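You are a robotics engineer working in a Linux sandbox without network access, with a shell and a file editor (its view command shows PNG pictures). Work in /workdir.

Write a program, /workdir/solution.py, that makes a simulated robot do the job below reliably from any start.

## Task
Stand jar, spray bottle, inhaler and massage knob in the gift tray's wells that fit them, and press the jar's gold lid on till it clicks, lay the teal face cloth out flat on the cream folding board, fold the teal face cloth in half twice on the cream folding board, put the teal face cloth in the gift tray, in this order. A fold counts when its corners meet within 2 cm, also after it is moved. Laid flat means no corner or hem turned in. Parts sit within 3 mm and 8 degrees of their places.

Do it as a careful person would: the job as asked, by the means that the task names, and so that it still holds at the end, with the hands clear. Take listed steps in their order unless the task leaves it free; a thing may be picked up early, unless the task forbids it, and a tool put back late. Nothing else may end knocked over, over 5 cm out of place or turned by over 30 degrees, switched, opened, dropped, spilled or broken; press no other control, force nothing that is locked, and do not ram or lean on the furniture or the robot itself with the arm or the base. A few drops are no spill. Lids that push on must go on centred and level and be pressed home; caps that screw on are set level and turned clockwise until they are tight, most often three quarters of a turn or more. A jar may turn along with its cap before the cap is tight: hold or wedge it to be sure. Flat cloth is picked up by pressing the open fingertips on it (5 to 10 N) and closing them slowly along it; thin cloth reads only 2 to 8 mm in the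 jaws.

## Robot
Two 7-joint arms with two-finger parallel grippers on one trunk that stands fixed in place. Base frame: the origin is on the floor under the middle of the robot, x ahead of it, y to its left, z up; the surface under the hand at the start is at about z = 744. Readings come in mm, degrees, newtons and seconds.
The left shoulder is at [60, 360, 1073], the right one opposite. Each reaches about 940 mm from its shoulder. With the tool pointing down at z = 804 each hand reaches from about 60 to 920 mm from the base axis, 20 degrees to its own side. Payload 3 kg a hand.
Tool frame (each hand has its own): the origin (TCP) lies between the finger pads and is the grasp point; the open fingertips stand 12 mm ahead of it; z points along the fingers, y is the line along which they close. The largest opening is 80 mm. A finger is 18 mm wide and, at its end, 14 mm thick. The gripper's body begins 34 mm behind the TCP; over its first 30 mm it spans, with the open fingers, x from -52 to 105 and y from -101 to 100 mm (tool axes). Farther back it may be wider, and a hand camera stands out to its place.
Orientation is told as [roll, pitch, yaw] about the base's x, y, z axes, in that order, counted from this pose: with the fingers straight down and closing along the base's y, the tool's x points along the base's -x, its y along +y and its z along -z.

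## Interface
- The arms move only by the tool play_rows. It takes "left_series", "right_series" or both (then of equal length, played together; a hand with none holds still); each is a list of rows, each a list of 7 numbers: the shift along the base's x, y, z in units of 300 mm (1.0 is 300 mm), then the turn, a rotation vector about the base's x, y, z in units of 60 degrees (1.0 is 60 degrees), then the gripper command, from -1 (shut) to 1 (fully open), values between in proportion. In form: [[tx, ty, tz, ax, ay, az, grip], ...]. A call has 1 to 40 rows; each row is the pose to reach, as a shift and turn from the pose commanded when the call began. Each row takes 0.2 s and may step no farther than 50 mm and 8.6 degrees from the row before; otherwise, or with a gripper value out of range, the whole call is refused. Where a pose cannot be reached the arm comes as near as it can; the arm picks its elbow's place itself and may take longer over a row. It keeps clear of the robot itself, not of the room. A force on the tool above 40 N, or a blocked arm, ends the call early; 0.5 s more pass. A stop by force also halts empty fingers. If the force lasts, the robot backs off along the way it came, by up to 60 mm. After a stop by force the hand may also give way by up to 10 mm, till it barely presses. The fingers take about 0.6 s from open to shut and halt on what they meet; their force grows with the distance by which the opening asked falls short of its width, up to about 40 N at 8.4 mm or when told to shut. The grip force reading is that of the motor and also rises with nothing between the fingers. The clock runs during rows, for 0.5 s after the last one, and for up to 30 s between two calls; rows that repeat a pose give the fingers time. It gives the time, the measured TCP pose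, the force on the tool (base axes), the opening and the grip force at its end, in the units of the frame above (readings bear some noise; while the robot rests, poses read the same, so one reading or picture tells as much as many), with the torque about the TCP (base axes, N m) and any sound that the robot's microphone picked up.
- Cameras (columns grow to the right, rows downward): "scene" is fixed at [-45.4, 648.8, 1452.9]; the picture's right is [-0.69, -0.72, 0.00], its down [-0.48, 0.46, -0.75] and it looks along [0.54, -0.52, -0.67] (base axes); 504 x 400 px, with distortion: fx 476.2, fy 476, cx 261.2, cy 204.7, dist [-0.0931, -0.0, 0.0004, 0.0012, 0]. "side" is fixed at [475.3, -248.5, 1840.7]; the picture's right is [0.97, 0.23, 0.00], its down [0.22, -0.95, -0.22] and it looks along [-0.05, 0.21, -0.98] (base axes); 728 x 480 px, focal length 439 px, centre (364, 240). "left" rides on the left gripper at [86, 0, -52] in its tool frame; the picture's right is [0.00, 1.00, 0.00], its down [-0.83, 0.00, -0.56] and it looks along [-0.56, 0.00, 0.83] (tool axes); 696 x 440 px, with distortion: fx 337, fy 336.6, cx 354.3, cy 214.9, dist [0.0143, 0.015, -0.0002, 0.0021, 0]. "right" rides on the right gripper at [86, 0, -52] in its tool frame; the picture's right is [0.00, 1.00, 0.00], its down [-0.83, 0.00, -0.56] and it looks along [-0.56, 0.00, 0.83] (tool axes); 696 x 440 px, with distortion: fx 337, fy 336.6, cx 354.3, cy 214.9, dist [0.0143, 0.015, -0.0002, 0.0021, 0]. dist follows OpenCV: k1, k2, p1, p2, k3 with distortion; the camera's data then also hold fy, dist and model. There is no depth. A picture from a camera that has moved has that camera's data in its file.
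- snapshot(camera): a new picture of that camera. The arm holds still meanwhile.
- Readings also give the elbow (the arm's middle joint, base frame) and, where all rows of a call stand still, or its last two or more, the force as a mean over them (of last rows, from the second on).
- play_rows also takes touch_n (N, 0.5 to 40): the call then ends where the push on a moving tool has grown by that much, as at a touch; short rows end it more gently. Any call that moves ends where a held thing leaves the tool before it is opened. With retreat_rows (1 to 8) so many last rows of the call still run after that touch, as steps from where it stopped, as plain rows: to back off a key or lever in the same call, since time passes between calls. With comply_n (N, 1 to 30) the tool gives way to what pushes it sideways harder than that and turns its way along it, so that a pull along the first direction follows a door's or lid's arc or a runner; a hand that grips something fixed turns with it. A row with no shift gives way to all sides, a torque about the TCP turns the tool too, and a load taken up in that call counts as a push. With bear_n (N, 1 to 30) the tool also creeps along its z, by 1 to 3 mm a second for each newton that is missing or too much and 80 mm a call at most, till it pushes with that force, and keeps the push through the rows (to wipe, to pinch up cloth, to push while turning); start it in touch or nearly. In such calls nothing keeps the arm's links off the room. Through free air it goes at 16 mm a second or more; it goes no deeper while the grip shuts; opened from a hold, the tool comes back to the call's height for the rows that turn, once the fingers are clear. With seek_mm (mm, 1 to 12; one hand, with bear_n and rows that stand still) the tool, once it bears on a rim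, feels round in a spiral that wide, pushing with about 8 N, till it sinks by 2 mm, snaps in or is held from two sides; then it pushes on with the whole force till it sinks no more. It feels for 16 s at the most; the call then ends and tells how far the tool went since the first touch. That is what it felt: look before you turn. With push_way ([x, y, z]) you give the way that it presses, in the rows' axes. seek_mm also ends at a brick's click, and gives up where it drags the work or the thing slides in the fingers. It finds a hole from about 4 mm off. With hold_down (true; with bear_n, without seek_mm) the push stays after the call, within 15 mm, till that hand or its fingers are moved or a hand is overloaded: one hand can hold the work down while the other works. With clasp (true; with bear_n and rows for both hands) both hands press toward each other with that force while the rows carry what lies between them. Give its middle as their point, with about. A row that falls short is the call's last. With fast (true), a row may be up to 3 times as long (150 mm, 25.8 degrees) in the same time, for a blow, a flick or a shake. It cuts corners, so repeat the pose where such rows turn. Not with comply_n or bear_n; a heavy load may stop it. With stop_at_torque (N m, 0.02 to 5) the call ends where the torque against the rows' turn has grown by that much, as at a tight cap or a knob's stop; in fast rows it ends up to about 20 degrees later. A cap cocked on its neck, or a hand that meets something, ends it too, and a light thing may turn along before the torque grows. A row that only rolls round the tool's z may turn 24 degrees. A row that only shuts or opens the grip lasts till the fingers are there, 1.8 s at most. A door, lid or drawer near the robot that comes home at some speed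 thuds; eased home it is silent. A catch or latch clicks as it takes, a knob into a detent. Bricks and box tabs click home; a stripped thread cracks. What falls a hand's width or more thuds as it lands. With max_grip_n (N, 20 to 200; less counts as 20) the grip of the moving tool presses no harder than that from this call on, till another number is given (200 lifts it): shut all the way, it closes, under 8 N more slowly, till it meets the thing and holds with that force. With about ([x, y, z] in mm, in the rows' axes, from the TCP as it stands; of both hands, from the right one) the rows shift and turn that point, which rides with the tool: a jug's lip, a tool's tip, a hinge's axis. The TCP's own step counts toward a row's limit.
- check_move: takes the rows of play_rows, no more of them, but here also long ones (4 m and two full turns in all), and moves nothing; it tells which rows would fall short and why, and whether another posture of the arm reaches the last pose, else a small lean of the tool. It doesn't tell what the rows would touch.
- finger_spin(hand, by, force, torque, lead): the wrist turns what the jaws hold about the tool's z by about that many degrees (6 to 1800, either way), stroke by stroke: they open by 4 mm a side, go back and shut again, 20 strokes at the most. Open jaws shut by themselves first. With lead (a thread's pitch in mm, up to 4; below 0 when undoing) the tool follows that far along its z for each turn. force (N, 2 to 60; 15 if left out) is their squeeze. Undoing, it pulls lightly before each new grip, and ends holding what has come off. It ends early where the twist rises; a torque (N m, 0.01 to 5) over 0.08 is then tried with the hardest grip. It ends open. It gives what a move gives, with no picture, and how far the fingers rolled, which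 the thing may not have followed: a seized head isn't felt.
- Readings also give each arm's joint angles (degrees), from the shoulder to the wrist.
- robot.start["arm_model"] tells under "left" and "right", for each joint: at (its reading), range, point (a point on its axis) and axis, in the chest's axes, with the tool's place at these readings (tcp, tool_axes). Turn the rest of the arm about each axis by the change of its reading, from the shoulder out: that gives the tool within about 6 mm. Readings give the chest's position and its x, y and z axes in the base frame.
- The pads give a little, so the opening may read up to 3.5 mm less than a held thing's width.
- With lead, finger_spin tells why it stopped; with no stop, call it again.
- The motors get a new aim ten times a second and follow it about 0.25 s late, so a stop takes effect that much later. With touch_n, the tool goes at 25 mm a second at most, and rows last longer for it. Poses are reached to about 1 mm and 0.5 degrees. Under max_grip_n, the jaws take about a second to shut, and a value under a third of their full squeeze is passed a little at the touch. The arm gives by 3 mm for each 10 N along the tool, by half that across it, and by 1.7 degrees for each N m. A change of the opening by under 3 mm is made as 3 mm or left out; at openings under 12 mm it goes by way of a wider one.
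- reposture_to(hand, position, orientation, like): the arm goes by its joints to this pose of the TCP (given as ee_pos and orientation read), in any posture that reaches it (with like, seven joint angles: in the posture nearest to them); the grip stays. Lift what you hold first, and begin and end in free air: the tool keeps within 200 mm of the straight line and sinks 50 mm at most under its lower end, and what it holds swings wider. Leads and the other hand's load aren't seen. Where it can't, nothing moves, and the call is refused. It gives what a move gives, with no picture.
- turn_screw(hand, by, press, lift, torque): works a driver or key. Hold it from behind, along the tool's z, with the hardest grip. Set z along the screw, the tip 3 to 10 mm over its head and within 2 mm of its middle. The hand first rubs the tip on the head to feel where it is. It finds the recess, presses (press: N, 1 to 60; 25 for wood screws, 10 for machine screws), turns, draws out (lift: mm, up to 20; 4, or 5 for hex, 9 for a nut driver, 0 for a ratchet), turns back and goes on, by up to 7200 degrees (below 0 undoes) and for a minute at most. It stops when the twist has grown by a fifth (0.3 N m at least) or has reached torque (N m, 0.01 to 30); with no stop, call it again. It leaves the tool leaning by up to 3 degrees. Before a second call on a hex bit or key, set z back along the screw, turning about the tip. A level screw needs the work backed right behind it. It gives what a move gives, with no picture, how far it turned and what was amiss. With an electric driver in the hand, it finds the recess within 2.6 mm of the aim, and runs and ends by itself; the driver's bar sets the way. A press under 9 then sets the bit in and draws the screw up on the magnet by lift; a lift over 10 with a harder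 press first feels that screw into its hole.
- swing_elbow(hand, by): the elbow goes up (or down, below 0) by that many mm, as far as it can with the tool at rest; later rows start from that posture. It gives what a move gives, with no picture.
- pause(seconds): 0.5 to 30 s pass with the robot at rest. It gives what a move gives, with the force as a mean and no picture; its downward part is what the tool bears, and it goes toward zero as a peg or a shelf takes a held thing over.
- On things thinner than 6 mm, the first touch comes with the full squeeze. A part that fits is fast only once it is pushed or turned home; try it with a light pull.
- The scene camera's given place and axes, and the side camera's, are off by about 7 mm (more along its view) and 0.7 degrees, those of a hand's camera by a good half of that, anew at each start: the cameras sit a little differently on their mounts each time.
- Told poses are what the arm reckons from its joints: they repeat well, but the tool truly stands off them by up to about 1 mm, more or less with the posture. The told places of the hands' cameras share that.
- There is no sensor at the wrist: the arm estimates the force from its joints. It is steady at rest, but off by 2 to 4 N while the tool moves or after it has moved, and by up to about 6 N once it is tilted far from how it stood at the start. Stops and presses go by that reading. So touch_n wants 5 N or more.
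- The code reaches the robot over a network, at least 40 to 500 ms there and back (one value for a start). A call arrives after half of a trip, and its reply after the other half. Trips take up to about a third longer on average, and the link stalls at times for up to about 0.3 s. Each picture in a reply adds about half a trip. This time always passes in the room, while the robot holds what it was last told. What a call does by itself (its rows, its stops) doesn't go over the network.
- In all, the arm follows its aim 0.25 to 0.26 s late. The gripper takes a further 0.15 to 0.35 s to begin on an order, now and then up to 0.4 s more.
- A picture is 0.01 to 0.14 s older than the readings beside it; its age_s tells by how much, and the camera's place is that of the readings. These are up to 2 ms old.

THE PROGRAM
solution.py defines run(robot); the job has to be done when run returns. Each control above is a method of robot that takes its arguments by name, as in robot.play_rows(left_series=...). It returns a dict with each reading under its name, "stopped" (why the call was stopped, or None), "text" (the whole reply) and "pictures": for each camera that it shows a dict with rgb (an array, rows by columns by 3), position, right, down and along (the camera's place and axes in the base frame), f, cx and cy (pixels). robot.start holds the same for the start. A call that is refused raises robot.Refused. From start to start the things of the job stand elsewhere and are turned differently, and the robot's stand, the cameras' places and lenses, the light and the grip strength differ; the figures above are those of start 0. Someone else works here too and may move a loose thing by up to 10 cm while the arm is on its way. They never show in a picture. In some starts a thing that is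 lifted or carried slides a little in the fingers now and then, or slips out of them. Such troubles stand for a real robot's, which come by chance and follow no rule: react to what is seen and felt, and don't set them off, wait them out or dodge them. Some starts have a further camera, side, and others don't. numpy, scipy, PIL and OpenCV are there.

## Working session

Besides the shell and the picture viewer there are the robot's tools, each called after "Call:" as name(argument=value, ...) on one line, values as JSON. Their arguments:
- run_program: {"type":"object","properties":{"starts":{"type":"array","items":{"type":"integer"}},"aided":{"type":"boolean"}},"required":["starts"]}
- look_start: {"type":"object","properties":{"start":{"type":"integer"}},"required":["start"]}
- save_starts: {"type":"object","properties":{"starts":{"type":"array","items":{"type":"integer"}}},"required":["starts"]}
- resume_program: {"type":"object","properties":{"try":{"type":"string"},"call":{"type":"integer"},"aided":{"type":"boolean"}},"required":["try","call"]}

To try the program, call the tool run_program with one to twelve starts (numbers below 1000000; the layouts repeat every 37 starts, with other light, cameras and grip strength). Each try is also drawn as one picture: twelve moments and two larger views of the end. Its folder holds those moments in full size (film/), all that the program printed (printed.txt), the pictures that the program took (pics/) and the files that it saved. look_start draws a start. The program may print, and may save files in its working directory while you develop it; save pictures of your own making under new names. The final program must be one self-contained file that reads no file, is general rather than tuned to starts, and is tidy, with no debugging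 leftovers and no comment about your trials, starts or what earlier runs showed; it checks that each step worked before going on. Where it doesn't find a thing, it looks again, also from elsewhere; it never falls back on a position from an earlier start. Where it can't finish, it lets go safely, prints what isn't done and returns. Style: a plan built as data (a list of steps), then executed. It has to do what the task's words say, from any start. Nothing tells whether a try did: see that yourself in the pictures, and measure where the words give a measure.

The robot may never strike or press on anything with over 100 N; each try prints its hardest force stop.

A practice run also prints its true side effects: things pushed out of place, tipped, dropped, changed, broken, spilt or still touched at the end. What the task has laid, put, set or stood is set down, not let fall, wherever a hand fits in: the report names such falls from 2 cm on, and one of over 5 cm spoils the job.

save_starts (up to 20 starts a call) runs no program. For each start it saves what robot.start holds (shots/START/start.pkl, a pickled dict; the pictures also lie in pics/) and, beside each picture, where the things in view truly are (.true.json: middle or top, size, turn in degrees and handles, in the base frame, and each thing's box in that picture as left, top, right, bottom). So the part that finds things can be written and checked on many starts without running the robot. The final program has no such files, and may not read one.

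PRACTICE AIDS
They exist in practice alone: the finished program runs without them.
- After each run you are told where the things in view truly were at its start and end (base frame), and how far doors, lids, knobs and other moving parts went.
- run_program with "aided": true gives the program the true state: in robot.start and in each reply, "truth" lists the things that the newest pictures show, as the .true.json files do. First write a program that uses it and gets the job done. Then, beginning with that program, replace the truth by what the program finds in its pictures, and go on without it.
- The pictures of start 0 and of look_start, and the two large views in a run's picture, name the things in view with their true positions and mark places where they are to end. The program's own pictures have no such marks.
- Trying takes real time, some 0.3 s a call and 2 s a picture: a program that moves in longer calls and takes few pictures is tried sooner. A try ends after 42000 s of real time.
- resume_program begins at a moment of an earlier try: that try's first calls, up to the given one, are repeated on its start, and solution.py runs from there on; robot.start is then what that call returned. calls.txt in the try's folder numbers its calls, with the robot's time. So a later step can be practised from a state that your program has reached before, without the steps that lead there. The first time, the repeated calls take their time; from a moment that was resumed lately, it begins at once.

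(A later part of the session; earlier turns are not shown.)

```bash
cd /workdir; for k in 0 2 1 3; do grep -H "^TOW $k" runs/042_*/log.txt | sed 's/runs.042_start//; s/.log.txt//; s/, /,/g; s/\]\,\[/|/g; s/\[\[/[/g; s/\]\]/]/g'; echo; done; grep -H "^STROKE" runs/042_*/log.txt | sed 's/runs.042_start//; s/.log.txt//; s/, /,/g; s/\]\,\[/|/g; s/\[\[/[/g; s/\]\]/]/g' | sort -k2,2n
```

```text
21:TOW 0 0 l [ 0.  0. 12.] w 12.0 shot 109 pinch [-3,-3,-3,-3|0,0,-1,-1] before [7,8,1|-5,-3,-1] after [-7,4,-6|-11,-13,-7] T 9 14 landed [-4.  2.]
21:TOW 0 4 l [ 6.  0. 12.] w 14.4 shot 213 pinch [-1,-1,-2,-3|-3,-3,-2,-2] before [-5,2,-13|-12,-12,-1] after [-12,-8,-24|-16,-13,-1] T 18 24 landed [-10.   2.]
28:TOW 0 2 l [-1.  0. 12.] w 13.7 shot 137 pinch [0,0,0,-1|-1,-1,-2,-2] before [3,9,-5|4,-4,3] after [2,8,-7|2,-7,2] T 16 17 landed [-12.   1.]
38:TOW 0 0 l [-11. -12.  12.] w 10.7 shot 125 pinch [2,1,2,1|0,0,0,0] before [8,-4,-6|-6,-6,-13] after [-13,-25,-35|-6,-5,-3] T 16 35 landed [5. 2.]
40:TOW 0 2 l [-1.  0. 12.] w 16.3 shot 149 pinch [4,3,3,1|-2,-3,-3,-2] before [11,16,8|-8,-10,-12] after [5,9,-3|-1,0,1] T 19 12 landed [-5. -0.]
44:TOW 0 3 l [ 1.  0. 12.] w 15.3 shot 223 pinch [1,1,0,1|0,-1,-1,-1] before [5,14,-2|-5,-13,-4] after [3,12,-4|-4,-14,-4] T 19 19 landed [-8.  1.]
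48:TOW 0 0 r [  5. -21. -13.] w 12.3 shot 140 pinch [-4,-4,-5,-5|1,1,0,1] before [7,10,1|0,7,2] after [2,7,-3|4,2,2] T 12 10 landed [-7.  5.]
48:TOW 0 4 r [  8. -21. -13.] w 12.6 shot 244 pinch [1,1,0,1|1,0,0,0] before [7,15,-3|7,0,9] after [-2,9,-6|14,4,13] T 20 18 landed [-6.  4.]
49:TOW 0 0 l [-5.  0. 12.] w 13.4 shot 106 pinch [3,3,3,2|0,0,1,1] before [5,5,-1|0,-4,-13] after [-3,-5,-17|-1,-1,-3] T 14 17 landed [-2.  2.]
52:TOW 0 3 l [ 6.  0. 12.] w 13.6 shot 216 pinch [-2,-2,-2,-2|-1,-1,-1,-1] before [-14,-10,-24|-10,-5,3] after [-13,-16,-31|-8,2,11] T 25 33 landed [-11.   2.]
53:TOW 0 3 l [-1.  0. 12.] w 13.0 shot 181 pinch [2,2,1,1|-2,-2,-3,-3] before [-6,9,-6|-11,-20,-8] after [-2,11,-3|-13,-23,-11] T 22 25 landed [-7. -4.]
63:TOW 0 1 l [-3.  0. 12.] w 13.7 shot 144 pinch [0,1,0,0|1,1,1,2] before [8,6,0|2,0,-25] after [7,-2,-9|-7,-1,-21] T 28 23 landed [-4.  1.]
63:TOW 0 5 l [-1.  0. 12.] w 13.9 shot 264 pinch [0,1,0,0|2,1,1,1] before [-7,-12,-24|-5,-6,-17] after [-9,-13,-26|-5,-8,-17] T 30 31 landed [-5.  0.]
64:TOW 0 0 l [-3. -0. 12.] w 13.8 shot 151 pinch [-1,-2,-2,-4|-1,-1,-2,0] before [6,8,5|-2,-1,-8] after [9,12,3|-6,-5,-6] T 9 13 landed [-5.  1.]
64:TOW 0 4 l [-4.  0. 12.] w 12.2 shot 223 pinch [0,1,0,0|0,0,0,0] before [7,13,1|-10,-11,-10] after [9,16,3|-8,-11,-10] T 17 19 landed [-11.  -0.]

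21:TOW 2 2 l [ 3.  0. 12.] w 13.9 shot 153 pinch [1,1,1,2|-2,-2,-2,-2] before [-8,-3,-17|-9,-7,2] after [-4,3,-12|-10,-10,-1] T 17 17 landed [-4. -1.]
28:TOW 2 0 l [ 0.  0. 12.] w 14.4 shot 101 pinch [-3,-2,-3,-4|3,4,2,3] before [7,11,3|-1,-6,-10] after [-3,4,-9|11,2,7] T 13 14 landed [-7. -1.]
28:TOW 2 4 l [ 0.  0. 12.] w 16.3 shot 165 pinch [3,3,2,2|0,-1,-1,-1] before [2,6,-8|1,-9,3] after [7,11,-5|6,-4,9] T 18 21 landed [-3.  1.]
40:TOW 2 0 l [-2.  0. 12.] w 12.2 shot 105 pinch [-2,-1,-2,-2|0,0,0,0] before [8,7,5|-7,-7,-18] after [6,8,4|9,7,3] T 19 11 landed [-2.  1.]
40:TOW 2 4 l [-2.  0. 12.] w 16.7 shot 177 pinch [5,4,3,3|-2,-2,-3,-2] before [0,9,-4|-7,-9,-7] after [9,19,4|-14,-21,-16] T 13 28 landed [-2.  1.]
44:TOW 2 1 l [ 3.  0. 12.] w 15.3 shot 195 pinch [2,2,2,1|-2,-2,-2,-2] before [-1,6,-5|3,-1,1] after [15,21,6|-8,-12,-8] T 11 25 landed [-6. -1.]
44:TOW 2 5 l [ 3.  0. 12.] w 13.5 shot 267 pinch [-2,-2,-2,-4|4,2,2,2] before [-18,-12,-30|2,-4,6] after [-35,-29,-53|8,1,14] T 31 55 landed [-2.  5.]
48:TOW 2 2 r [  4. -21. -13.] w 12.3 shot 192 pinch [-1,-1,-1,-1|2,1,2,1] before [1,5,-10|1,-3,3] after [-3,5,-11|19,12,21] T 16 24 landed [-2.  3.]
49:TOW 2 2 l [ 1.  0. 12.] w 13.4 shot 150 pinch [2,2,2,1|0,-1,-1,-1] before [8,9,-4|-10,-11,-9] after [13,20,6|-12,-20,-15] T 14 28 landed [-6.  3.]
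52:TOW 2 1 l [ 2.  0. 12.] w 12.4 shot 156 pinch [-1,0,-1,-1|-1,-2,-2,-1] before [9,11,-1|-9,-6,-1] after [-14,-8,-24|-4,-3,3] T 13 24 landed [-2.  0.]
53:TOW 2 1 l [ 2. -0. 12.] w 12.2 shot 153 pinch [-2,-1,-3,-3|2,1,1,2] before [-17,3,-10|-4,-10,-1] after [0,9,-4|-8,-16,-5] T 21 18 landed [-9. -2.]
53:TOW 2 5 l [ 9.  0. 12.] w 13.7 shot 241 pinch [0,0,0,-1|2,2,2,2] before [-12,1,-15|-1,-12,-7] after [0,7,-8|-4,-12,-6] T 17 16 landed [-12.   1.]
59:TOW 2 0 l [-3.  0. 12.] w 11.5 shot 163 pinch [-1,-2,-2,-3|1,0,-1,0] before [8,4,0|-6,-1,-4] after [-8,-8,-18|-11,-6,-1] T 10 18 landed [-2.  3.]
63:TOW 2 3 l [ 1.  0. 12.] w 14.9 shot 204 pinch [0,-1,0,0|1,0,0,1] before [-2,-14,-22|-12,-2,-22] after [-6,-13,-23|-5,-5,-19] T 31 30 landed [-10.   2.]
64:TOW 2 2 l [-2.  0. 12.] w 13.8 shot 179 pinch [2,2,2,1|-1,-1,-1,-1] before [5,3,-7|-9,-7,-8] after [9,14,4|-13,-14,-14] T 12 20 landed [-4. -2.]

21:TOW 1 1 l [ 1.  0. 14.] w 14.4 shot 123 pinch [2,1,0,-2|-1,-1,0,0] before [-7,4,-6|-11,-13,-7] after [-7,-2,-16|-9,-7,1] T 14 16 landed [-11.   1.]
21:TOW 1 5 l [ 7.  0. 14.] w 12.2 shot 243 pinch [-3,-3,-3,-3|1,1,1,1] before [-12,-8,-24|-16,-13,-2] after [-24,-18,-36|-8,-9,0] T 24 36 landed [-4.  5.]
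28:TOW 1 3 l [-0.  0. 14.] w 14.1 shot 151 pinch [0,1,0,0|0,0,-1,0] before [2,8,-7|2,-7,2] after [2,6,-8|1,-9,3] T 17 18 landed [-6. -2.]
38:TOW 1 0 l [ -9. -12.  14.] w 12.6 shot 236 pinch [0,-1,0,-1|0,0,0,1] before [9,-1,-3|-4,-6,-17] after [11,6,-2|-14,-17,-20] T 17 20 landed [-4.  6.]
40:TOW 1 3 l [-1.  0. 14.] w 13.3 shot 163 pinch [6,5,5,4|-2,-2,-3,-2] before [5,9,-3|-1,0,1] after [0,9,-4|-7,-9,-7] T 12 13 landed [-4.  2.]
44:TOW 1 0 l [ 0.  0. 14.] w 14.1 shot 181 pinch [-3,-3,-3,-4|1,1,1,1] before [7,12,5|-1,-5,-9] after [-1,6,-5|3,-1,1] T 13 11 landed [-6. -2.]
44:TOW 1 4 l [-0.  0. 14.] w 11.7 shot 237 pinch [2,2,1,1|0,-1,-1,-1] before [3,12,-4|-4,-14,-4] after [-18,-12,-29|1,-5,5] T 19 29 landed [-1.  1.]
48:TOW 1 1 r [ 13. -31. -16.] w 12.3 shot 156 pinch [-2,-1,-2,-2|2,2,2,2] before [2,7,-3|4,2,2] after [1,5,-11|1,-3,3] T 10 17 landed [-4.  3.]
49:TOW 1 1 l [ 3.  0. 14.] w 11.8 shot 136 pinch [0,-1,0,-1|-1,0,0,0] before [-2,-5,-15|-3,-3,-4] after [8,9,-4|-10,-11,-9] T 15 14 landed [-8. -1.]
52:TOW 1 0 l [-1.  0. 14.] w 13.6 shot 142 pinch [-4,-3,-3,-4|0,1,0,1] before [4,2,-4|-3,0,-1] after [9,11,-1|-9,-6,-1] T 8 13 landed [-5. -3.]
52:TOW 1 4 l [10.  0. 14.] w 12.8 shot 246 pinch [-2,-2,-2,-2|-1,0,0,0] before [-13,-16,-29|-9,2,11] after [-15,-20,-38|-7,4,12] T 31 40 landed [-10.  -0.]
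53:TOW 1 0 l [-0.  0. 14.] w 10.6 shot 123 pinch [-4,-4,-3,-5|1,2,2,1] before [4,8,-1|-1,-5,-3] after [-16,3,-11|-4,-10,-2] T 9 20 landed [-5.  0.]
53:TOW 1 4 l [ 1.  0. 14.] w 11.3 shot 211 pinch [7,5,4,4|-5,-5,-5,-6] before [-2,11,-4|-13,-23,-11] after [-12,0,-15|0,-11,-8] T 25 17 landed [-4. -6.]
63:TOW 1 2 l [-1.  0. 14.] w 12.5 shot 174 pinch [0,0,0,0|-1,-1,-2,-1] before [7,-1,-8|-8,-1,-21] after [-3,-15,-24|-13,-2,-21] T 22 32 landed [-1.  0.]
64:TOW 1 1 l [ 0.  0. 14.] w 11.8 shot 165 pinch [2,1,0,-1|-1,-1,-1,-1] before [9,12,3|-6,-5,-6] after [5,3,-7|-9,-7,-8] T 13 12 landed [-6.  2.]
64:TOW 1 5 l [-1.  0. 14.] w 11.9 shot 237 pinch [0,0,-1,-1|0,0,0,0] before [9,16,3|-8,-11,-10] after [-3,2,-14|-2,-6,-2] T 19 16 landed [-7.  0.]

21:TOW 3 3 l [ 6.  0. 12.] w 14.4 shot 183 pinch [-15,-15,-16,-16|-3,-3,-3,-2] before [-5,2,-13|-11,-10,0] after [-5,2,-13|-12,-12,-2] T 18 18 landed [-5. -1.]
28:TOW 3 1 l [ 6.  0. 12.] w 14.1 shot 123 pinch [-18,-19,-19,-20|2,1,1,0] before [-2,5,-8|10,1,5] after [3,9,-5|4,-4,3] T 13 16 landed [-10.   1.]
28:TOW 3 5 l [ 1.  0. 12.] w 16.7 shot 180 pinch [-16,-17,-18,-18|2,1,2,2] before [7,11,-5|6,-4,9] after [10,15,-2|-4,-15,0] T 21 23 landed [-5.  1.]
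40:TOW 3 1 l [-2.  0. 12.] w 16.7 shot 119 pinch [-13,-14,-14,-15|3,-3,-4,-3] before [6,8,4|9,7,3] after [11,17,8|-8,-11,-12] T 11 20 landed [-1. -0.]
40:TOW 3 5 l [-4.  0. 12.] w 14.3 shot 207 pinch [-17,-18,-18,-19|1,1,1,1] before [10,19,4|-15,-21,-16] after [10,20,5|-10,-20,-13] T 28 28 landed [-9. -1.]
44:TOW 3 2 l [ 2.  0. 12.] w 15.9 shot 209 pinch [-14,-16,-17,-16|0,-1,-1,0] before [15,21,6|-8,-12,-8] after [5,14,-2|-5,-13,-4] T 25 19 landed [-6.  1.]
48:TOW 3 3 r [  1. -21. -13.] w 11.8 shot 228 pinch [-18,-18,-19,-18|7,1,0,1] before [-3,5,-12|19,12,20] after [7,15,-3|7,0,9] T 23 20 landed [-8.  2.]
49:TOW 3 3 l [-5.  0. 12.] w 14.0 shot 180 pinch [-20,-20,-21,-21|2,3,3,2] before [13,19,5|-13,-21,-14] after [23,30,13|-15,-23,-15] T 28 38 landed [-10.   0.]
52:TOW 3 2 l [ 4.  0. 12.] w 13.8 shot 186 pinch [-18,-20,-20,-19|-1,-1,-1,-1] before [-14,-8,-24|-4,-4,3] after [-14,-10,-24|-10,-4,2] T 25 24 landed [-11.   2.]
53:TOW 3 2 l [ 1.  0. 12.] w 12.5 shot 167 pinch [-15,-16,-17,-17|-1,-3,-2,-3] before [0,9,-4|-8,-16,-5] after [-6,9,-6|-11,-20,-8] T 18 22 landed [-8.  2.]
63:TOW 3 0 l [-0.  0. 12.] w 14.9 shot 114 pinch [-19,-18,-18,-18|1,1,1,-1] before [10,6,0|0,-2,-32] after [8,6,-1|4,2,-23] T 34 28 landed [-3.  3.]
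63:TOW 3 4 l [ 1.  0. 12.] w 13.9 shot 234 pinch [-17,-17,-18,-18|0,-1,-1,-1] before [-7,-13,-24|-5,-5,-19] after [-7,-12,-24|-6,-7,-18] T 30 30 landed [-7.  2.]
64:TOW 3 3 l [-1.  0. 12.] w 12.4 shot 209 pinch [-21,-20,-21,-21|0,-1,0,-1] before [10,15,5|-12,-13,-13] after [7,13,1|-10,-11,-10] T 20 17 landed [-8.  2.]

21:STROKE 3 z 771.0 [-0.7,1.2,3.8] d [13.  2.] moved [13,13,13,13|1,1,1,1] after [-5,2,-13|-12,-12,-2] T 18 18 # 199
21:STROKE 3 z 771.0 [-1.4,-0.9,3.6] d [12.  1.] moved [13,12,12,12|-1,0,0,0] after [-5,2,-13|-11,-10,0] T 18 18 # 177
21:STROKE 3 z 771.0 [0.3,1.4,2.9] d [16. -1.] moved [16,16,16,16|-1,-1,-1,0] after [-7,-2,-16|-9,-7,2] T 16 17 # 139
21:STROKE 3 z 771.0 [0.7,0.3,2.6] d [24.  1.] moved [24,24,24,24|-1,-1,-1,0] after [-12,-8,-24|-16,-13,-1] T 24 24 # 229
21:STROKE 3 z 772.0 [-0.5,0.1,3.0] d [35. -1.] moved [35,35,34,35|-4,-3,-3,-3] after [-23,-18,-35|-7,-8,1] T 35 35 # 267
28:STROKE 3 z 770.0 [0.5,-0.4,2.5] d [ 9. -7.] moved [8,9,9,10|-7,-8,-9,-7] after [-2,5,-8|10,1,5] T 14 13 # 117
38:STROKE 3 z 771.0 [-0.4,-0.5,3.1] d [ 2. 20.] moved [1,1,1,1|20,20,20,21] after [12,6,-3|-14,-17,-19] T 20 19 # 252
38:STROKE 3 z 772.0 [0.6,-0.8,2.0] d [35.  3.] moved [36,37,36,36|0,1,1,2] after [-12,-25,-35|-5,-5,-2] T 35 35 # 141
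40:STROKE 3 z 770.0 [-3.3,1.0,3.1] d [-8. 12.] moved [-8,-8,-8,-8|13,13,13,13] after [11,17,8|-8,-11,-12] T 20 20 # 135
40:STROKE 3 z 771.0 [-3.0,1.6,3.5] d [-4. 16.] moved [-5,-5,-5,-5|17,17,16,17] after [9,19,4|-14,-22,-16] T 28 29 # 193
40:STROKE 3 z 772.0 [-2.1,1.9,3.6] d [-5. 13.] moved [-6,-6,-5,-5|13,13,14,13] after [9,20,5|-11,-20,-13] T 28 28 # 231
44:STROKE 3 z 771.0 [-1.3,0.5,3.4] d [29. -5.] moved [30,29,29,29|-6,-5,-6,-6] after [-19,-13,-30|1,-5,4] T 29 30 # 253
44:STROKE 3 z 771.0 [0.6,-0.3,2.4] d [ 53. -14.] moved [50,52,53,53|-19,-16,-15,-14] after [-33,-26,-50|12,5,17] T 54 53 # 293
48:STROKE 3 z 773.0 [0.1,1.2,4.1] d [11. -3.] moved [12,12,12,12|-4,-5,-4,-4] after [1,5,-11|0,-3,2] T 17 17 # 175
48:STROKE 3 z 773.0 [0.8,0.5,5.0] d [  6. -13.] moved [6,7,7,7|-14,-16,-16,-16] after [-2,10,-6|13,4,12] T 18 18 # 263
48:STROKE 3 z 773.0 [2.1,0.4,5.4] d [ 11. -21.] moved [11,12,12,12|-21,-21,-21,-21] after [-3,6,-11|19,12,21] T 24 23 # 211
49:STROKE 3 z 770.0 [-1.3,-2.8,3.1] d [17.  3.] moved [18,18,17,19|3,2,2,4] after [-3,-6,-16|-2,-2,-2] T 17 16 # 122
49:STROKE 3 z 771.0 [-3.4,2.1,2.1] d [-5. 15.] moved [-5,-5,-5,-5|15,15,15,16] after [13,19,5|-13,-21,-14] T 28 28 # 174
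49:STROKE 3 z 771.0 [-5.0,0.2,2.3] d [-13.  15.] moved [-14,-14,-14,-14|15,16,17,16] after [22,29,12|-15,-23,-15] T 38 37 # 196
52:STROKE 3 z 771.0 [-0.1,-0.8,2.7] d [24. -2.] moved [24,24,24,24|-2,-3,-3,-2] after [-13,-10,-24|-11,-6,1] T 24 24 # 202
52:STROKE 3 z 771.0 [0.2,-1.7,2.7] d [24. -3.] moved [25,24,24,24|-5,-4,-5,-4] after [-15,-9,-25|-4,-3,3] T 24 25 # 172
52:STROKE 3 z 772.0 [0.1,-2.2,4.0] d [ 38. -12.] moved [38,38,38,39|-15,-14,-14,-13] after [-14,-21,-38|-7,4,13] T 40 40 # 262
52:STROKE 3 z 772.0 [0.2,-0.6,2.9] d [ 31. -11.] moved [31,32,32,33|-13,-12,-11,-11] after [-13,-16,-29|-9,2,11] T 33 31 # 240
53:STROKE 3 z 770.0 [0.4,-3.3,3.7] d [ 4. 11.] moved [3,4,4,3|11,11,11,11] after [-2,11,-4|-13,-23,-11] T 25 25 # 205
53:STROKE 3 z 770.0 [1.7,-2.4,4.6] d [15.  8.] moved [15,15,15,15|7,7,7,8] after [-12,1,-15|-1,-11,-7] T 17 17 # 227
53:STROKE 3 z 771.0 [-1.1,-2.4,2.6] d [11.  1.] moved [11,11,12,12|0,1,0,0] after [-17,3,-10|-4,-10,-1] T 20 21 # 147
59:STROKE 3 z 773.0 [-1.9,-2.9,3.2] d [18.  1.] moved [11,17,16,17|-4,1,-1,1] after [-3,-4,-12|-7,-3,4] T 18 14 # 187
63:STROKE 3 z 770.0 [-0.2,-1.7,2.8] d [23. 19.] moved [23,23,24,23|18,18,18,18] after [-6,-12,-23|-5,-5,-20] T 30 30 # 220
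63:STROKE 3 z 770.0 [-0.5,-0.3,4.8] d [25. 17.] moved [25,25,25,25|17,18,18,17] after [-7,-12,-24|-5,-6,-17] T 30 30 # 258
63:STROKE 3 z 770.0 [-0.7,-2.9,3.2] d [24. 21.] moved [23,23,24,23|21,21,21,21] after [-3,-14,-24|-13,-2,-21] T 32 32 # 190
63:STROKE 3 z 770.0 [-0.8,-1.4,3.4] d [ 8. 21.] moved [7,6,7,7|21,21,21,21] after [7,-1,-8|-8,-1,-21] T 22 22 # 168
63:STROKE 3 z 770.0 [-1.2,-2.1,2.1] d [26. 17.] moved [26,25,26,26|16,16,17,17] after [-10,-14,-26|-5,-7,-16] T 31 31 # 280
63:STROKE 3 z 770.0 [-4.2,-0.8,3.5] d [ 1. 23.] moved [0,-1,0,0|24,23,23,23] after [7,6,-1|3,1,-24] T 28 28 # 130
64:STROKE 3 z 771.0 [-0.3,-1.3,3.9] d [14.  2.] moved [14,14,14,14|1,1,1,2] after [-3,2,-14|-2,-6,-1] T 16 17 # 253
64:STROKE 3 z 771.0 [-0.7,0.5,4.2] d [-4. 14.] moved [-5,-5,-6,-6|14,15,15,15] after [10,14,4|-12,-13,-13] T 20 19 # 195
21:STROKE 7 z 770.0 [-0.7,-2.4,7.0] d [13.  2.] moved [12,12,12,12|1,2,1,2] after [-5,2,-13|-12,-12,-1] T 18 18 # 207
21:STROKE 7 z 770.0 [-0.8,-0.7,7.3] d [12.  1.] moved [11,11,11,11|1,0,0,1] after [-4,3,-12|-11,-11,-1] T 17 18 # 169
21:STROKE 7 z 771.0 [-0.1,-1.0,6.9] d [16. -2.] moved [16,15,15,15|-2,-2,-2,-1] after [-8,-3,-17|-9,-7,2] T 17 17 # 147
21:STROKE 7 z 771.0 [-1.7,-0.8,6.5] d [24.  1.] moved [25,24,25,25|-1,0,-1,-1] after [-12,-8,-24|-16,-13,-2] T 24 24 # 237
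21:STROKE 7 z 771.0 [0.9,-1.6,7.1] d [36. -0.] moved [37,38,38,38|-3,-2,-2,-1] after [-23,-17,-35|-8,-9,1] T 36 35 # 259
38:STROKE 7 z 771.0 [-1.9,-1.4,7.0] d [ 3. 19.] moved [3,2,3,3|19,20,20,19] after [11,6,-3|-13,-16,-19] T 19 19 # 260
38:STROKE 7 z 771.0 [0.9,-3.1,6.9] d [35.  2.] moved [34,34,34,35|-1,-1,0,2] after [-12,-25,-34|-6,-5,-1] T 35 34 # 149
40:STROKE 7 z 771.0 [-3.0,3.0,7.1] d [-8. 12.] moved [-8,-8,-9,-8|14,14,15,14] after [11,16,8|-8,-10,-12] T 20 19 # 143
40:STROKE 7 z 771.0 [-3.6,3.0,6.5] d [-4. 16.] moved [-5,-4,-5,-5|16,16,17,16] after [10,19,4|-15,-21,-16] T 29 28 # 201
40:STROKE 7 z 771.0 [-4.2,2.1,8.1] d [-5. 13.] moved [-6,-6,-6,-6|14,14,14,14] after [10,20,5|-10,-20,-13] T 28 28 # 223
44:STROKE 7 z 771.0 [0.3,-2.0,7.4] d [30. -4.] moved [29,30,30,29|-6,-5,-4,-3] after [-18,-12,-30|2,-4,6] T 30 31 # 261
44:STROKE 7 z 771.0 [0.7,-1.8,7.3] d [ 53. -14.] moved [53,54,53,54|-17,-14,-15,-14] after [-34,-29,-53|10,2,14] T 55 54 # 283
48:STROKE 7 z 772.0 [2.0,1.3,6.8] d [ 11. -21.] moved [11,11,11,11|-21,-21,-21,-21] after [-3,5,-12|19,12,20] T 23 23 # 221
48:STROKE 7 z 772.0 [3.4,1.1,7.0] d [  6. -12.] moved [6,7,6,6|-10,-10,-11,-10] after [-1,10,-6|13,3,12] T 18 18 # 273
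48:STROKE 7 z 773.0 [-0.7,2.1,7.4] d [11. -2.] moved [11,11,11,12|-3,-2,-3,-2] after [1,5,-10|1,-3,3] T 17 16 # 185
49:STROKE 7 z 770.0 [-2.7,0.6,7.5] d [-12.  15.] moved [-13,-12,-12,-12|16,17,17,17] after [23,29,13|-15,-23,-14] T 37 37 # 204
49:STROKE 7 z 770.0 [-4.9,-0.4,7.6] d [-6. 15.] moved [-6,-5,-5,-6|17,17,18,17] after [14,20,5|-13,-20,-15] T 28 28 # 166
49:STROKE 7 z 771.0 [-2.8,-2.3,6.8] d [16.  2.] moved [16,17,17,17|2,1,1,1] after [-2,-5,-15|-3,-3,-4] T 16 15 # 130
52:STROKE 7 z 771.0 [-0.3,-3.0,7.5] d [24. -1.] moved [24,23,24,24|-3,-2,-2,-1] after [-14,-10,-24|-10,-5,3] T 24 25 # 210
52:STROKE 7 z 771.0 [-0.9,-3.1,7.3] d [25. -3.] moved [24,25,25,25|-4,-4,-4,-3] after [-14,-8,-24|-4,-4,3] T 25 25 # 180
52:STROKE 7 z 772.0 [0.1,-3.5,6.0] d [ 31. -11.] moved [32,31,32,33|-13,-13,-13,-12] after [-14,-16,-31|-9,2,11] T 33 33 # 232
52:STROKE 7 z 772.0 [0.2,-3.2,8.2] d [ 38. -13.] moved [39,39,40,41|-15,-15,-15,-14] after [-14,-20,-36|-7,3,13] T 40 38 # 270
53:STROKE 7 z 770.0 [-1.2,-0.6,6.4] d [ 3. 11.] moved [4,3,3,3|11,11,11,11] after [-3,10,-4|-13,-23,-11] T 25 25 # 197
53:STROKE 7 z 771.0 [1.5,-4.2,6.6] d [15.  7.] moved [16,16,16,16|6,6,5,6] after [-12,1,-15|-1,-12,-7] T 17 17 # 235
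53:STROKE 7 z 772.0 [-0.2,-3.6,7.3] d [11.  2.] moved [12,11,11,12|1,1,1,2] after [-17,2,-11|-4,-10,-1] T 20 20 # 139
59:STROKE 7 z 773.0 [0.6,-4.6,6.8] d [18.  1.] moved [17,16,16,17|6,5,6,6] after [-9,-9,-18|-12,-6,-1] T 18 18 # 179
63:STROKE 7 z 770.0 [-0.1,-3.8,6.3] d [24. 18.] moved [24,24,24,23|17,17,17,18] after [-7,-12,-25|-6,-7,-17] T 30 30 # 250
63:STROKE 7 z 770.0 [-2.6,-0.3,6.8] d [24. 21.] moved [23,24,23,24|21,22,21,21] after [-2,-14,-22|-12,-2,-22] T 32 31 # 198
63:STROKE 7 z 770.0 [-2.7,-1.8,7.7] d [26. 16.] moved [25,25,25,25|16,16,16,17] after [-10,-14,-26|-5,-7,-15] T 31 31 # 288
63:STROKE 7 z 770.0 [-3.4,-0.6,6.2] d [ 9. 21.] moved [7,8,8,8|21,20,21,21] after [8,-1,-8|-8,-1,-21] T 23 22 # 160
63:STROKE 7 z 771.0 [-1.4,-2.3,7.8] d [23. 20.] moved [24,23,23,23|20,20,20,21] after [-7,-13,-24|-5,-5,-19] T 30 30 # 228
63:STROKE 7 z 771.0 [-2.1,1.7,6.9] d [ 1. 24.] moved [0,1,0,1|25,24,24,24] after [8,6,0|2,0,-25] T 28 28 # 138
64:STROKE 7 z 771.0 [-1.1,1.3,6.2] d [-4. 13.] moved [-4,-4,-3,-3|14,14,14,14] after [10,15,5|-12,-13,-13] T 19 20 # 203
64:STROKE 7 z 771.0 [0.0,-2.7,6.5] d [14.  1.] moved [15,15,15,15|0,0,0,0] after [-3,2,-14|-2,-6,-1] T 17 17 # 261
```

```bash
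cd /workdir; ls runs | cut -d_ -f1 | uniq -c | tr '\n' ' '; echo; for n in 031 033 034 035 036 037 038 039 040; do d=$(ls -d runs/${n}_* | head -1); echo "=== $d"; awk '/_last\[.limit.\] = s/{f=1} f' $d/solution.py | tail -n +3 | cut -c1-220 | head -34; done 2>&1 | head -150
```

```text
      1 002       1 004       4 005       1 006       4 007       8 008       1 009       6 010       1 011       1 012       6 013       6 014       1 015       1 016       1 017       1 018       1 019       1 020       1 021       1 022      12 023       1 024      12 025      12 026       1 027       1 028      12 029      12 030       1 031       1 032       1 033       1 034       1 035       1 036       1 037       1 038       1 039       1 040      12 041      12 042 
=== runs/031_start24
=== runs/033_start24
=== runs/034_start24
=== runs/035_start24
=== runs/036_start24
=== runs/037_start24
=== runs/038_start24
=== runs/039_start18
=== runs/040_start18
```

```bash
cd /workdir; cat tools/stw.py; python3 tools/stw.py $(ls runs | grep 041_) 2>&1 | cut -c1-230; grep -n "TRAY_\|RIM_Z\|INSERT\|COMPARTMENT\|TABLE_LOW\|TABLE_HIGH\|KEEP_OUT" src/10_head.py src/20_view.py src/30_things.py | head -20
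```

```text
"""stw.py runs...: per-layer corner offsets before and after the stow; u = away from the spine, v = toward the free long edges"""
import sys,re,ast,numpy as np,math
np.set_printoptions(precision=0,suppress=True)
def corners(l):
    m=re.search(r'\((\[\[.*\]\]), ([\d.]+), ([\d.]+)\)',l)
    return np.array(ast.literal_eval(m.group(1))) if m else None
def rot(a): a=math.radians(a); return np.array([[math.cos(a),-math.sin(a)],[math.sin(a),math.cos(a)]])
for r in sys.argv[1:]:
    L=open(f'/workdir/runs/{r}/log.txt').read().split('\n'); c=None; on=False; box=None
    for l in L:
        if ' look ' in l and l[0]=='#' and corners(l) is not None: c=corners(l)
        if l.startswith('box'): box=np.array([x.split() for x in re.findall(r'\[(.*?)\]',l)],float)
        if l.startswith('> stow'): on=True; c0=c; b0=box; poses=[]; H=None
        if not on: continue
        if l.startswith('> handle'): H=l.split()[2:4]; poses=[]; inh=True; c0=c
        m=re.match(r'#(\d+) \[.*?\] \d+ (.*?)([LR]) \[(.*?)\] \[(.*?)\] w([\d.]+)',l)
        if m and H and inh: poses.append((int(m.group(1)),m.group(2),np.array(m.group(4).split(','),float),np.array(m.group(5).split(','),float),float(m.group(6))))
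        if l.startswith('< handle'): inh=False
        if l.startswith('< stow'):
            on=False
            if not H: continue
            k=max(i for i,p in enumerate(poses) if 'bear_n' in p[1]); a,z=poses[k],poses[-3]
            inward=float(re.search(r'\](-?\d+)',' '.join(re.findall(r'> handle.*',"\n".join(L))[0:1])).group(1)) if 0 else None
            mid=b0.mean(0); k0=np.argmin(np.linalg.norm(b0-c0[:,:2].mean(0),axis=1))
            v=b0[1]-b0[0]; v/=np.linalg.norm(v); u=b0[k0]-b0[3-k0]; u/=np.linalg.norm(u)
            order=np.argsort(c0[:,2]); R=rot(z[3][2]-a[3][2])
            k1=np.argmin(np.linalg.norm(box-c[:,:2].mean(0),axis=1)); e=[box[k1]-box[(k1+1)%4],box[k1]-box[(k1-1)%4]]; e=[x/np.linalg.norm(x) for x in e]
            u1,v1=sorted(e,key=lambda x:-x@(R@u))
            f=lambda c,u,v:(((c[order,:2]-c[order[0],:2])@u)[1:],((c[order,:2]-c[order[0],:2])@v)[1:])
            A,B=f(c0,u,v),f(c,u1,v1)
            print(r[4:],f'#{a[0]}',H[0][:9],'rpy',a[3],'turn',round(z[3][2]-a[3][2]),'askew',round(math.degrees(math.asin(np.cross([*(R@u),0],[*u1,0])[2]))),f'w{a[4]:.0f}/{z[4]:.0f}','ord',order,'u',A[0],B[0],'v',A[1],B[1],'z',c[order,2]-744)
start21 #291 H(96,l[58 rpy [12. -0.  0.] turn -9 askew 1 w13/12 ord [0 3 2 1] u [ 3.  7. -1.] [ 3. 10. -3.] v [-1. -4. -4.] [ -4. -10.  -6.] z [ 3. 13. 19. 22.]
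start28 #270 H(97,r[68 rpy [12. -0.  2.] turn 2 askew -6 w15/13 ord [3 0 1 2] u [ 8.  5. -5.] [  0.  -4. -18.] v [-5.  7.  9.] [ 3. 15. 24.] z [ 3.  9.  8. 21.]
start40 #253 H(305,r[7 rpy [-13. -22.   5.] turn 10 askew 5 w13/12 ord [2 1 0 3] u [ 7. 10.  3.] [-14. -10. -20.] v [-5. -4. -6.] [-3. -5. -4.] z [ 4. 12. 21. 27.]
start40 #398 H(304,r[7 rpy [-13. -22.   5.] turn 10 askew 5 w14/13 ord [1 2 3 0] u [ 6.  4. -1.] [  0.  -8. -20.] v [-2. -1. -4.] [ 8. 15. 21.] z [ 4. 11. 18. 24.]
start44 #322 H(161,r[6 rpy [ 13. -12.  -2.] turn -11 askew -8 w13/12 ord [0 1 2 3] u [ 7.  4. -2.] [ 7.  4. -2.] v [ -8.  -3. -10.] [-15. -10. -17.] z [ 4. 13. 18. 28.]
start48 #239 H(236,r[7 rpy [-13. -12.   8.] turn 163 askew 2 w13/12 ord [2 1 0 3] u [ 4. 10. -1.] [-18. -16. -29.] v [-0.  5.  2.] [17. 23. 31.] z [ 3.  9. 18. 23.]
start48 #425 H(233,r[7 rpy [-12. -12.   4.] turn 167 askew -5 w11/10 ord [2 1 0 3] u [ 6. 11.  6.] [-13. -17. -31.] v [-1.  9.  8.] [-6.  8. 21.] z [ 4. 12. 21. 22.]
start52 #464 H(117,r[6 rpy [12. -0. -2.] turn -8 askew -2 w13/12 ord [0 1 2 3] u [ 6.  2. -1.] [8. 6. 1.] v [-8. -3. -8.] [-12. -11.  -7.] z [ 9. 11. 17. 22.]
start53 #239 H(87,l[59 rpy [12. -0.  4.] turn -8 askew -3 w13/11 ord [3 0 1 2] u [ 4.  9. -2.] [-12.  -9. -24.] v [ 0. -4. -9.] [-5. -6. -1.] z [ 4.  9. 16. 25.]
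start53 #523 H(87,l[57 rpy [12.  0.  0.] turn -4 askew 4 w12/11 ord [0 3 2 1] u [ 7. 10.  5.] [-14.  -7. -16.] v [ -3.  -5. -10.] [ -6. -10.  -8.] z [ 5. 13. 20. 24.]
start59 #304 H(141,r[7 rpy [ 12. -12.  -2.] turn 5 askew 1 w15/14 ord [1 2 3 0] u [ 8. 13.  5.] [ -9.  -5. -19.] v [  0.  -6. -13.] [17. 12. 15.] z [ 3. 10. 16. 20.]
start63 #501 H(237,l[7 rpy [-13.  -0.   2.] turn -1 askew -3 w14/13 ord [2 3 0 1] u [ 2.  6. -1.] [-1.  2. -5.] v [ 4.  1. -3.] [ 4.  2. -0.] z [ 5. 11. 17. 23.]
start64 #228 H(88,l[62 rpy [12. -0. -3.] turn 10 askew -4 w12/12 ord [3 2 1 0] u [ 1.  4. -7.] [ -7.  -1. -16.] v [ 3. -4. -2.] [10. -2. 10.] z [ 6. 11. 18. 24.]
start64 #393 H(89,l[62 rpy [12. -0. -2.] turn 8 askew 2 w12/11 ord [3 0 1 2] u [ 5. 12. -4.] [ 3. 13. -2.] v [ -1. -11. -17.] [  1. -12. -10.] z [ 3. 13. 17. 25.]
src/10_head.py:29:TABLE_LOW, TABLE_HIGH = np.array([-220.0, -475.0]), np.array([220.0, 505.0])
src/10_head.py:31:KEEP_OUT = (((-170, 605), (230, 1100), 1010), ((-450, 530), (-210, 1100), 830),
src/10_head.py:35:TRAY_HALF = np.array([103.0, 134.0])
src/10_head.py:36:TRAY_WALL = 4.0
src/10_head.py:37:TRAY_FLOOR_Z, INSERT_Z, RIM_Z = 744.0, 760.2, 770.0
src/10_head.py:38:INSERT_FROM = 65.0
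src/10_head.py:39:COMPARTMENT, COMPARTMENT_HALF = np.array([0.0, -33.0]), np.array([98.0, 97.0])
src/20_view.py:245:        return bool((np.abs(self.local(xy)) < TRAY_HALF + margin).all())
src/20_view.py:248:        return at_height(self.point(WELLS[name]), TRAY_FLOOR_Z)
src/20_view.py:254:    plan = Plan(view, low - 60, high + 60, INSERT_Z, step)
src/20_view.py:267:        beyond = np.maximum(np.abs(x) - TRAY_HALF[0], np.abs(y) - TRAY_HALF[1])
src/20_view.py:269:        insert = (y > INSERT_FROM) & (beyond < -5) & solid
src/20_view.py:270:        rim = (y > INSERT_FROM) & (beyond >= -5) & (beyond < 1)
src/20_view.py:271:        compartment, around = (y < INSERT_FROM - 4) & (beyond < 0), (beyond > 4) & (beyond < 24)
src/20_view.py:287:        rims = at_height(tray.point(wells) + outward * wells[:, 2:], INSERT_Z)
src/20_view.py:291:        rims, start = view.on_plane(pixels, INSERT_Z), tray
```

```bash
cd /workdir; for n in 033 034 035 036 037 038 039 040; do d=$(ls -d runs/${n}_* | head -1); echo "=== $d"; tail -n 45 $d/solution.py | grep -n "^#\|SETS\|VARI\|variants\|for .* in" | cut -c1-200 | head -8; grep -E "^(TOW|CARRY|RES|EXP|PAT)" $d/log.txt | cut -c1-200 | head -12; done 2>&1 | head -120
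```

```text
=== runs/033_start24
1:    ways = [(at_height(middle + s * out + off, BOARD_Z + up), 0) for s, up in v.get('lift', ((30, 100), (0, 220)))]
3:             for s, up in v.get('land', ((-85, 220), (-85, 160), (-55, 120), (0, 85), (30, 58))) + ((half - bite.lead, v.get('height', 36)),)]
4:    plan = min((self.handling({hand: pinch}, {hand: ways}, bite) for hand in HANDS), key=first)
11:    arms.play({hand: [(shifted(here, at_height(-out * v.get('scoop', 0) * (1 - share), 0)), bite.opening * share) for share in (1, 1, 1, 0.7, 0.4, 0, 0)]}, bear_n=v.get('bear', 6))
24:        return f"sp{max(dist(a[:2], b[:2]) for a, b in itertools.combinations(c, 2)):.0f} u{np.round(d[1:] @ aside).astype(int).tolist()} v{np.round(d[1:] @ ahead).astype(int).tolist()}".replace(' 
30:    for f in sorted(_glob.glob('/workdir/runs/030_*/v*.pkl')):
34:    v = {k: tuple(map(tuple, x)) if isinstance(x, list) else x for k, x in v.items()}
37:        for h, c in found['cams'].items():
=== runs/034_start24
1:    ways = [(at_height(middle + s * out + off, BOARD_Z + up), 0) for s, up in v.get('lift', ((30, 100), (0, 220)))]
3:             for s, up in v.get('land', ((-85, 220), (-85, 160), (-55, 120), (0, 85), (30, 58))) + ((half - bite.lead, v.get('height', 36)),)]
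4:    plan = min((self.handling({hand: pinch}, {hand: ways}, bite) for hand in HANDS), key=first)
11:    arms.play({hand: [(shifted(here, at_height(-out * v.get('scoop', 0) * (1 - share), 0)), bite.opening * share) for share in (1, 1, 1, 0.7, 0.4, 0, 0)]}, bear_n=v.get('bear', 6))
24:        return f"sp{max(dist(a[:2], b[:2]) for a, b in itertools.combinations(c, 2)):.0f} u{np.round(d[1:] @ aside).astype(int).tolist()} v{np.round(d[1:] @ ahead).astype(int).tolist()}".replace(' 
30:    for f in sorted(_glob.glob('/workdir/runs/030_*/v*.pkl')):
34:    v = {k: tuple(map(tuple, x)) if isinstance(x, list) else x for k, x in v.items()}
37:        for h, c in found['cams'].items():
RES l w10.9 sp11 u[6,8,-1] v[-4,-7,-9] | closed sp28 u[4,4,-21] v[-6,-10,2] | held sp29 u[11,11,-12] v[-2,-9,8] | end sp15 u[12,15,8] v[4,3,5] z[3, 5, 15, 22] landed 5 box 159x157
RES l w10.9 sp15 u[12,15,8] v[4,3,5] | closed sp27 u[12,12,-11] v[-8,-15,-1] | held sp63 u[61,58,31] v[-15,-14,7] | end sp65 u[65,64,57] v[3,5,8] z[3, 3, 9, 16] landed -11 box 154x181
=== runs/035_start24
1:    ways = [(at_height(middle + s * out + off, BOARD_Z + up), 0) for s, up in v.get('lift', ((30, 100), (0, 220)))]
3:             for s, up in v.get('land', ((-85, 220), (-85, 160), (-55, 120), (0, 85), (30, 58))) + ((half - bite.lead, v.get('height', 36)),)]
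4:    plan = min((self.handling({hand: pinch}, {hand: ways}, bite) for hand in HANDS), key=first)
11:    arms.play({hand: [(shifted(here, at_height(-out * v.get('scoop', 0) * (1 - share), 0)), bite.opening * share) for share in (1, 1, 1, 0.7, 0.4, 0, 0)]}, bear_n=v.get('bear', 6))
24:        return f"sp{max(dist(a[:2], b[:2]) for a, b in itertools.combinations(c, 2)):.0f} u{np.round(d[1:] @ aside).astype(int).tolist()} v{np.round(d[1:] @ ahead).astype(int).tolist()}".replace(' 
30:    for f in sorted(_glob.glob('/workdir/runs/030_*/v*.pkl')):
34:    v = {k: tuple(map(tuple, x)) if isinstance(x, list) else x for k, x in v.items()}
37:        for h, c in found['cams'].items():
RES l w10.9 sp11 u[6,8,-1] v[-4,-7,-9] | closed sp11 u[7,8,-2] v[-3,-7,-9] | held sp66 u[25,36,20] v[-48,-55,-44] | end sp65 u[25,37,20] v[-48,-54,-43] z[11, 6, 18, 28] landed 1 box 185x169
=== runs/036_start24
1:    ways = [(at_height(middle + s * out + off, BOARD_Z + up), 0) for s, up in v.get('lift', ((30, 100), (0, 220)))]
3:             for s, up in v.get('land', ((-85, 220), (-85, 160), (-55, 120), (0, 85), (30, 58))) + ((half - bite.lead, v.get('height', 36)),)]
4:    plan = min((self.handling({hand: pinch}, {hand: ways}, bite) for hand in HANDS), key=first)
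11:    arms.play({hand: [(shifted(here, at_height(-out * v.get('scoop', 0) * (1 - share), 0)), bite.opening * share) for share in (1, 1, 1, 0.7, 0.4, 0, 0)]}, bear_n=v.get('bear', 6))
24:        return f"sp{max(dist(a[:2], b[:2]) for a, b in itertools.combinations(c, 2)):.0f} u{np.round(d[1:] @ aside).astype(int).tolist()} v{np.round(d[1:] @ ahead).astype(int).tolist()}".replace(' 
30:    for f in sorted(_glob.glob('/workdir/runs/030_*/v*.pkl')):
34:    v = {k: tuple(map(tuple, x)) if isinstance(x, list) else x for k, x in v.items()}
37:        for h, c in found['cams'].items():
RES l w14.0 sp11 u[6,8,-1] v[-4,-7,-9] | closed sp11 u[6,8,-3] v[-4,-7,-9] | held sp20 u[8,15,3] v[-4,-13,-9] | end sp20 u[8,15,2] v[-5,-13,-9] z[6, 8, 19, 25] landed 5 box 155x158
RES l w12.7 sp20 u[7,14,1] v[-6,-14,-9] | closed sp17 u[8,12,-2] v[-5,-12,-8] | held sp23 u[9,17,4] v[-9,-16,-11] | end sp23 u[8,15,3] v[-9,-17,-11] z[7, 7, 19, 24] landed 5 box 156x157
RES l w13.0 sp23 u[7,13,2] v[-10,-19,-11] | closed sp21 u[8,13,0] v[-9,-17,-10] | held sp21 u[7,13,0] v[-8,-16,-8] | end sp21 u[7,12,0] v[-8,-17,-8] z[7, 7, 12, 25] landed 8 box 155x157
=== runs/037_start24
2:             for s, up in v.get('land', ((-85, 220), (-85, 160), (-55, 120), (0, 85), (30, 58))) + ((half - bite.lead, v.get('height', 36)),)]
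3:    plan = min((self.handling({hand: pinch}, {hand: ways}, bite) for hand in HANDS), key=first)
10:    arms.play({hand: [(shifted(here, at_height(-out * v.get('scoop', 0) * (1 - share), 0)), bite.opening * share) for share in (1, 1, 1, 0.7, 0.4, 0, 0)]}, bear_n=v.get('bear', 6))
24:        return f"sp{max(dist(a[:2], b[:2]) for a, b in itertools.combinations(c, 2)):.0f} u{np.round(d[1:] @ aside).astype(int).tolist()} v{np.round(d[1:] @ ahead).astype(int).tolist()}".replace(' 
30:    for f in sorted(_glob.glob('/workdir/runs/030_*/v*.pkl')):
34:    v = {k: tuple(map(tuple, x)) if isinstance(x, list) else x for k, x in v.items()}
37:        for h, c in found['cams'].items():
40:        self.arms.opening = {h: s[h + '_width'] for h in HANDS}
RES l w12.7 sp11 u[6,8,-1] v[-4,-7,-9] | closed sp11 u[6,8,-1] v[-4,-7,-10] | held sp28 u[7,1,-8] v[-27,-3,-3] | end sp28 u[6,1,-8] v[-27,-3,-3] z[10, 20, 17, 24] landed 15 box 160x150
=== runs/038_start24
2:             for s, up in v.get('land', ((-85, 220), (-85, 160), (-55, 120), (0, 85), (30, 58))) + ((half - bite.lead, v.get('height', 36)),)]
3:    plan = min((self.handling({hand: pinch}, {hand: ways}, bite) for hand in HANDS), key=first)
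10:    arms.play({hand: [(shifted(here, at_height(-out * v.get('scoop', 0) * (1 - share), 0)), bite.opening * share) for share in (1, 1, 1, 0.7, 0.4, 0, 0)]}, bear_n=v.get('bear', 6))
24:        return f"sp{max(dist(a[:2], b[:2]) for a, b in itertools.combinations(c, 2)):.0f} u{np.round(d[1:] @ aside).astype(int).tolist()} v{np.round(d[1:] @ ahead).astype(int).tolist()}".replace(' 
30:    for f in sorted(_glob.glob('/workdir/runs/030_*/v*.pkl')):
34:    v = {k: tuple(map(tuple, x)) if isinstance(x, list) else x for k, x in v.items()}
37:        for h, c in found['cams'].items():
40:        self.arms.opening = {h: s[h + '_width'] for h in HANDS}
RES l w12.5 sp11 u[6,8,-1] v[-4,-7,-9] | closed sp11 u[6,8,-2] v[-4,-7,-10] | held sp25 u[14,23,8] v[-3,-11,-6] | end sp25 u[15,23,9] v[-3,-11,-5] z[5, 5, 16, 27] landed 1 box 155x162
RES l w13.3 sp25 u[15,23,9] v[-4,-12,-5] | closed sp24 u[14,21,5] v[-4,-12,-6] | held sp26 u[12,21,5] v[-5,-16,-8] | end sp27 u[12,20,5] v[-7,-18,-9] z[6, 6, 16, 27] landed -6 box 154x160
RES l w13.5 sp27 u[12,20,5] v[-7,-18,-9] | closed sp26 u[13,20,3] v[-6,-17,-8] | held sp26 u[12,20,2] v[-6,-17,-6] | end sp25 u[12,19,2] v[-6,-17,-4] z[6, 7, 16, 26] landed -6 box 153x162
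=== runs/039_start18
1:        ways += [(at_height(home + S @ (s * out + off), BOARD_Z + up), change) for s, up in land + ((half - bite.lead, v.get('height', 36)),)]
2:    plan = min((self.handling({hand: pinch}, {hand: ways}, bite) for hand in HANDS), key=first)
9:    arms.play({hand: [(shifted(here, at_height(-out * v.get('scoop', 0) * (1 - share), 0)), bite.opening * share) for share in (1, 1, 1, 0.7, 0.4, 0, 0)]}, bear_n=v.get('bear', 6))
24:        return f"sp{max(dist(a[:2], b[:2]) for a, b in itertools.combinations(c, 2)):.0f} u{np.round(d[1:] @ aside).astype(int).tolist()} v{np.round(d[1:] @ ahead).astype(int).tolist()}".replace(' 
30:    for f in sorted(_glob.glob('/workdir/runs/030_*/v*.pkl')):
34:    v = {k: tuple(map(tuple, x)) if isinstance(x, list) else x for k, x in v.items()}
37:        for h, c in found['cams'].items():
40:        self.arms.opening = {h: s[h + '_width'] for h in HANDS}
RES l w12.7 sp14 u[5,8,-6] v[0,-2,1] | closed sp14 u[5,7,-7] v[1,-2,1] | held sp16 u[-1,2,-12] v[3,1,8] | end sp19 u[0,3,-13] v[3,1,10] z[3, 8, 14, 27] landed 4,-3 yaw -1 box 156x156
=== runs/040_start18
1:        ways += [(at_height(home + S @ (s * out + off), BOARD_Z + up), change) for s, up in land + ((half - bite.lead, v.get('height', 36)),)]
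2:    plan = min((self.handling({hand: pinch}, {hand: ways}, bite) for hand in HANDS), key=first)
9:    arms.play({hand: [(shifted(here, at_height(-out * v.get('scoop', 0) * (1 - share), 0)), bite.opening * share) for share in (1, 1, 1, 0.7, 0.4, 0, 0)]}, bear_n=v.get('bear', 6))
24:        return f"sp{max(dist(a[:2], b[:2]) for a, b in itertools.combinations(c, 2)):.0f} u{np.round(d[1:] @ aside).astype(int).tolist()} v{np.round(d[1:] @ ahead).astype(int).tolist()}".replace(' 
30:    for f in sorted(_glob.glob('/workdir/runs/030_*/v*.pkl')):
34:    v = {k: tuple(map(tuple, x)) if isinstance(x, list) else x for k, x in v.items()}
37:        for h, c in found['cams'].items():
40:        self.arms.opening = {h: s[h + '_width'] for h in HANDS}
RES l w13.3 sp14 u[5,8,-6] v[0,-2,1] | closed sp15 u[5,7,-8] v[0,-2,0] | held sp18 u[0,2,-13] v[1,-1,8] | end sp20 u[1,3,-14] v[2,0,9] z[3, 9, 14, 27] landed 6,1 yaw -1 box 157x158
```

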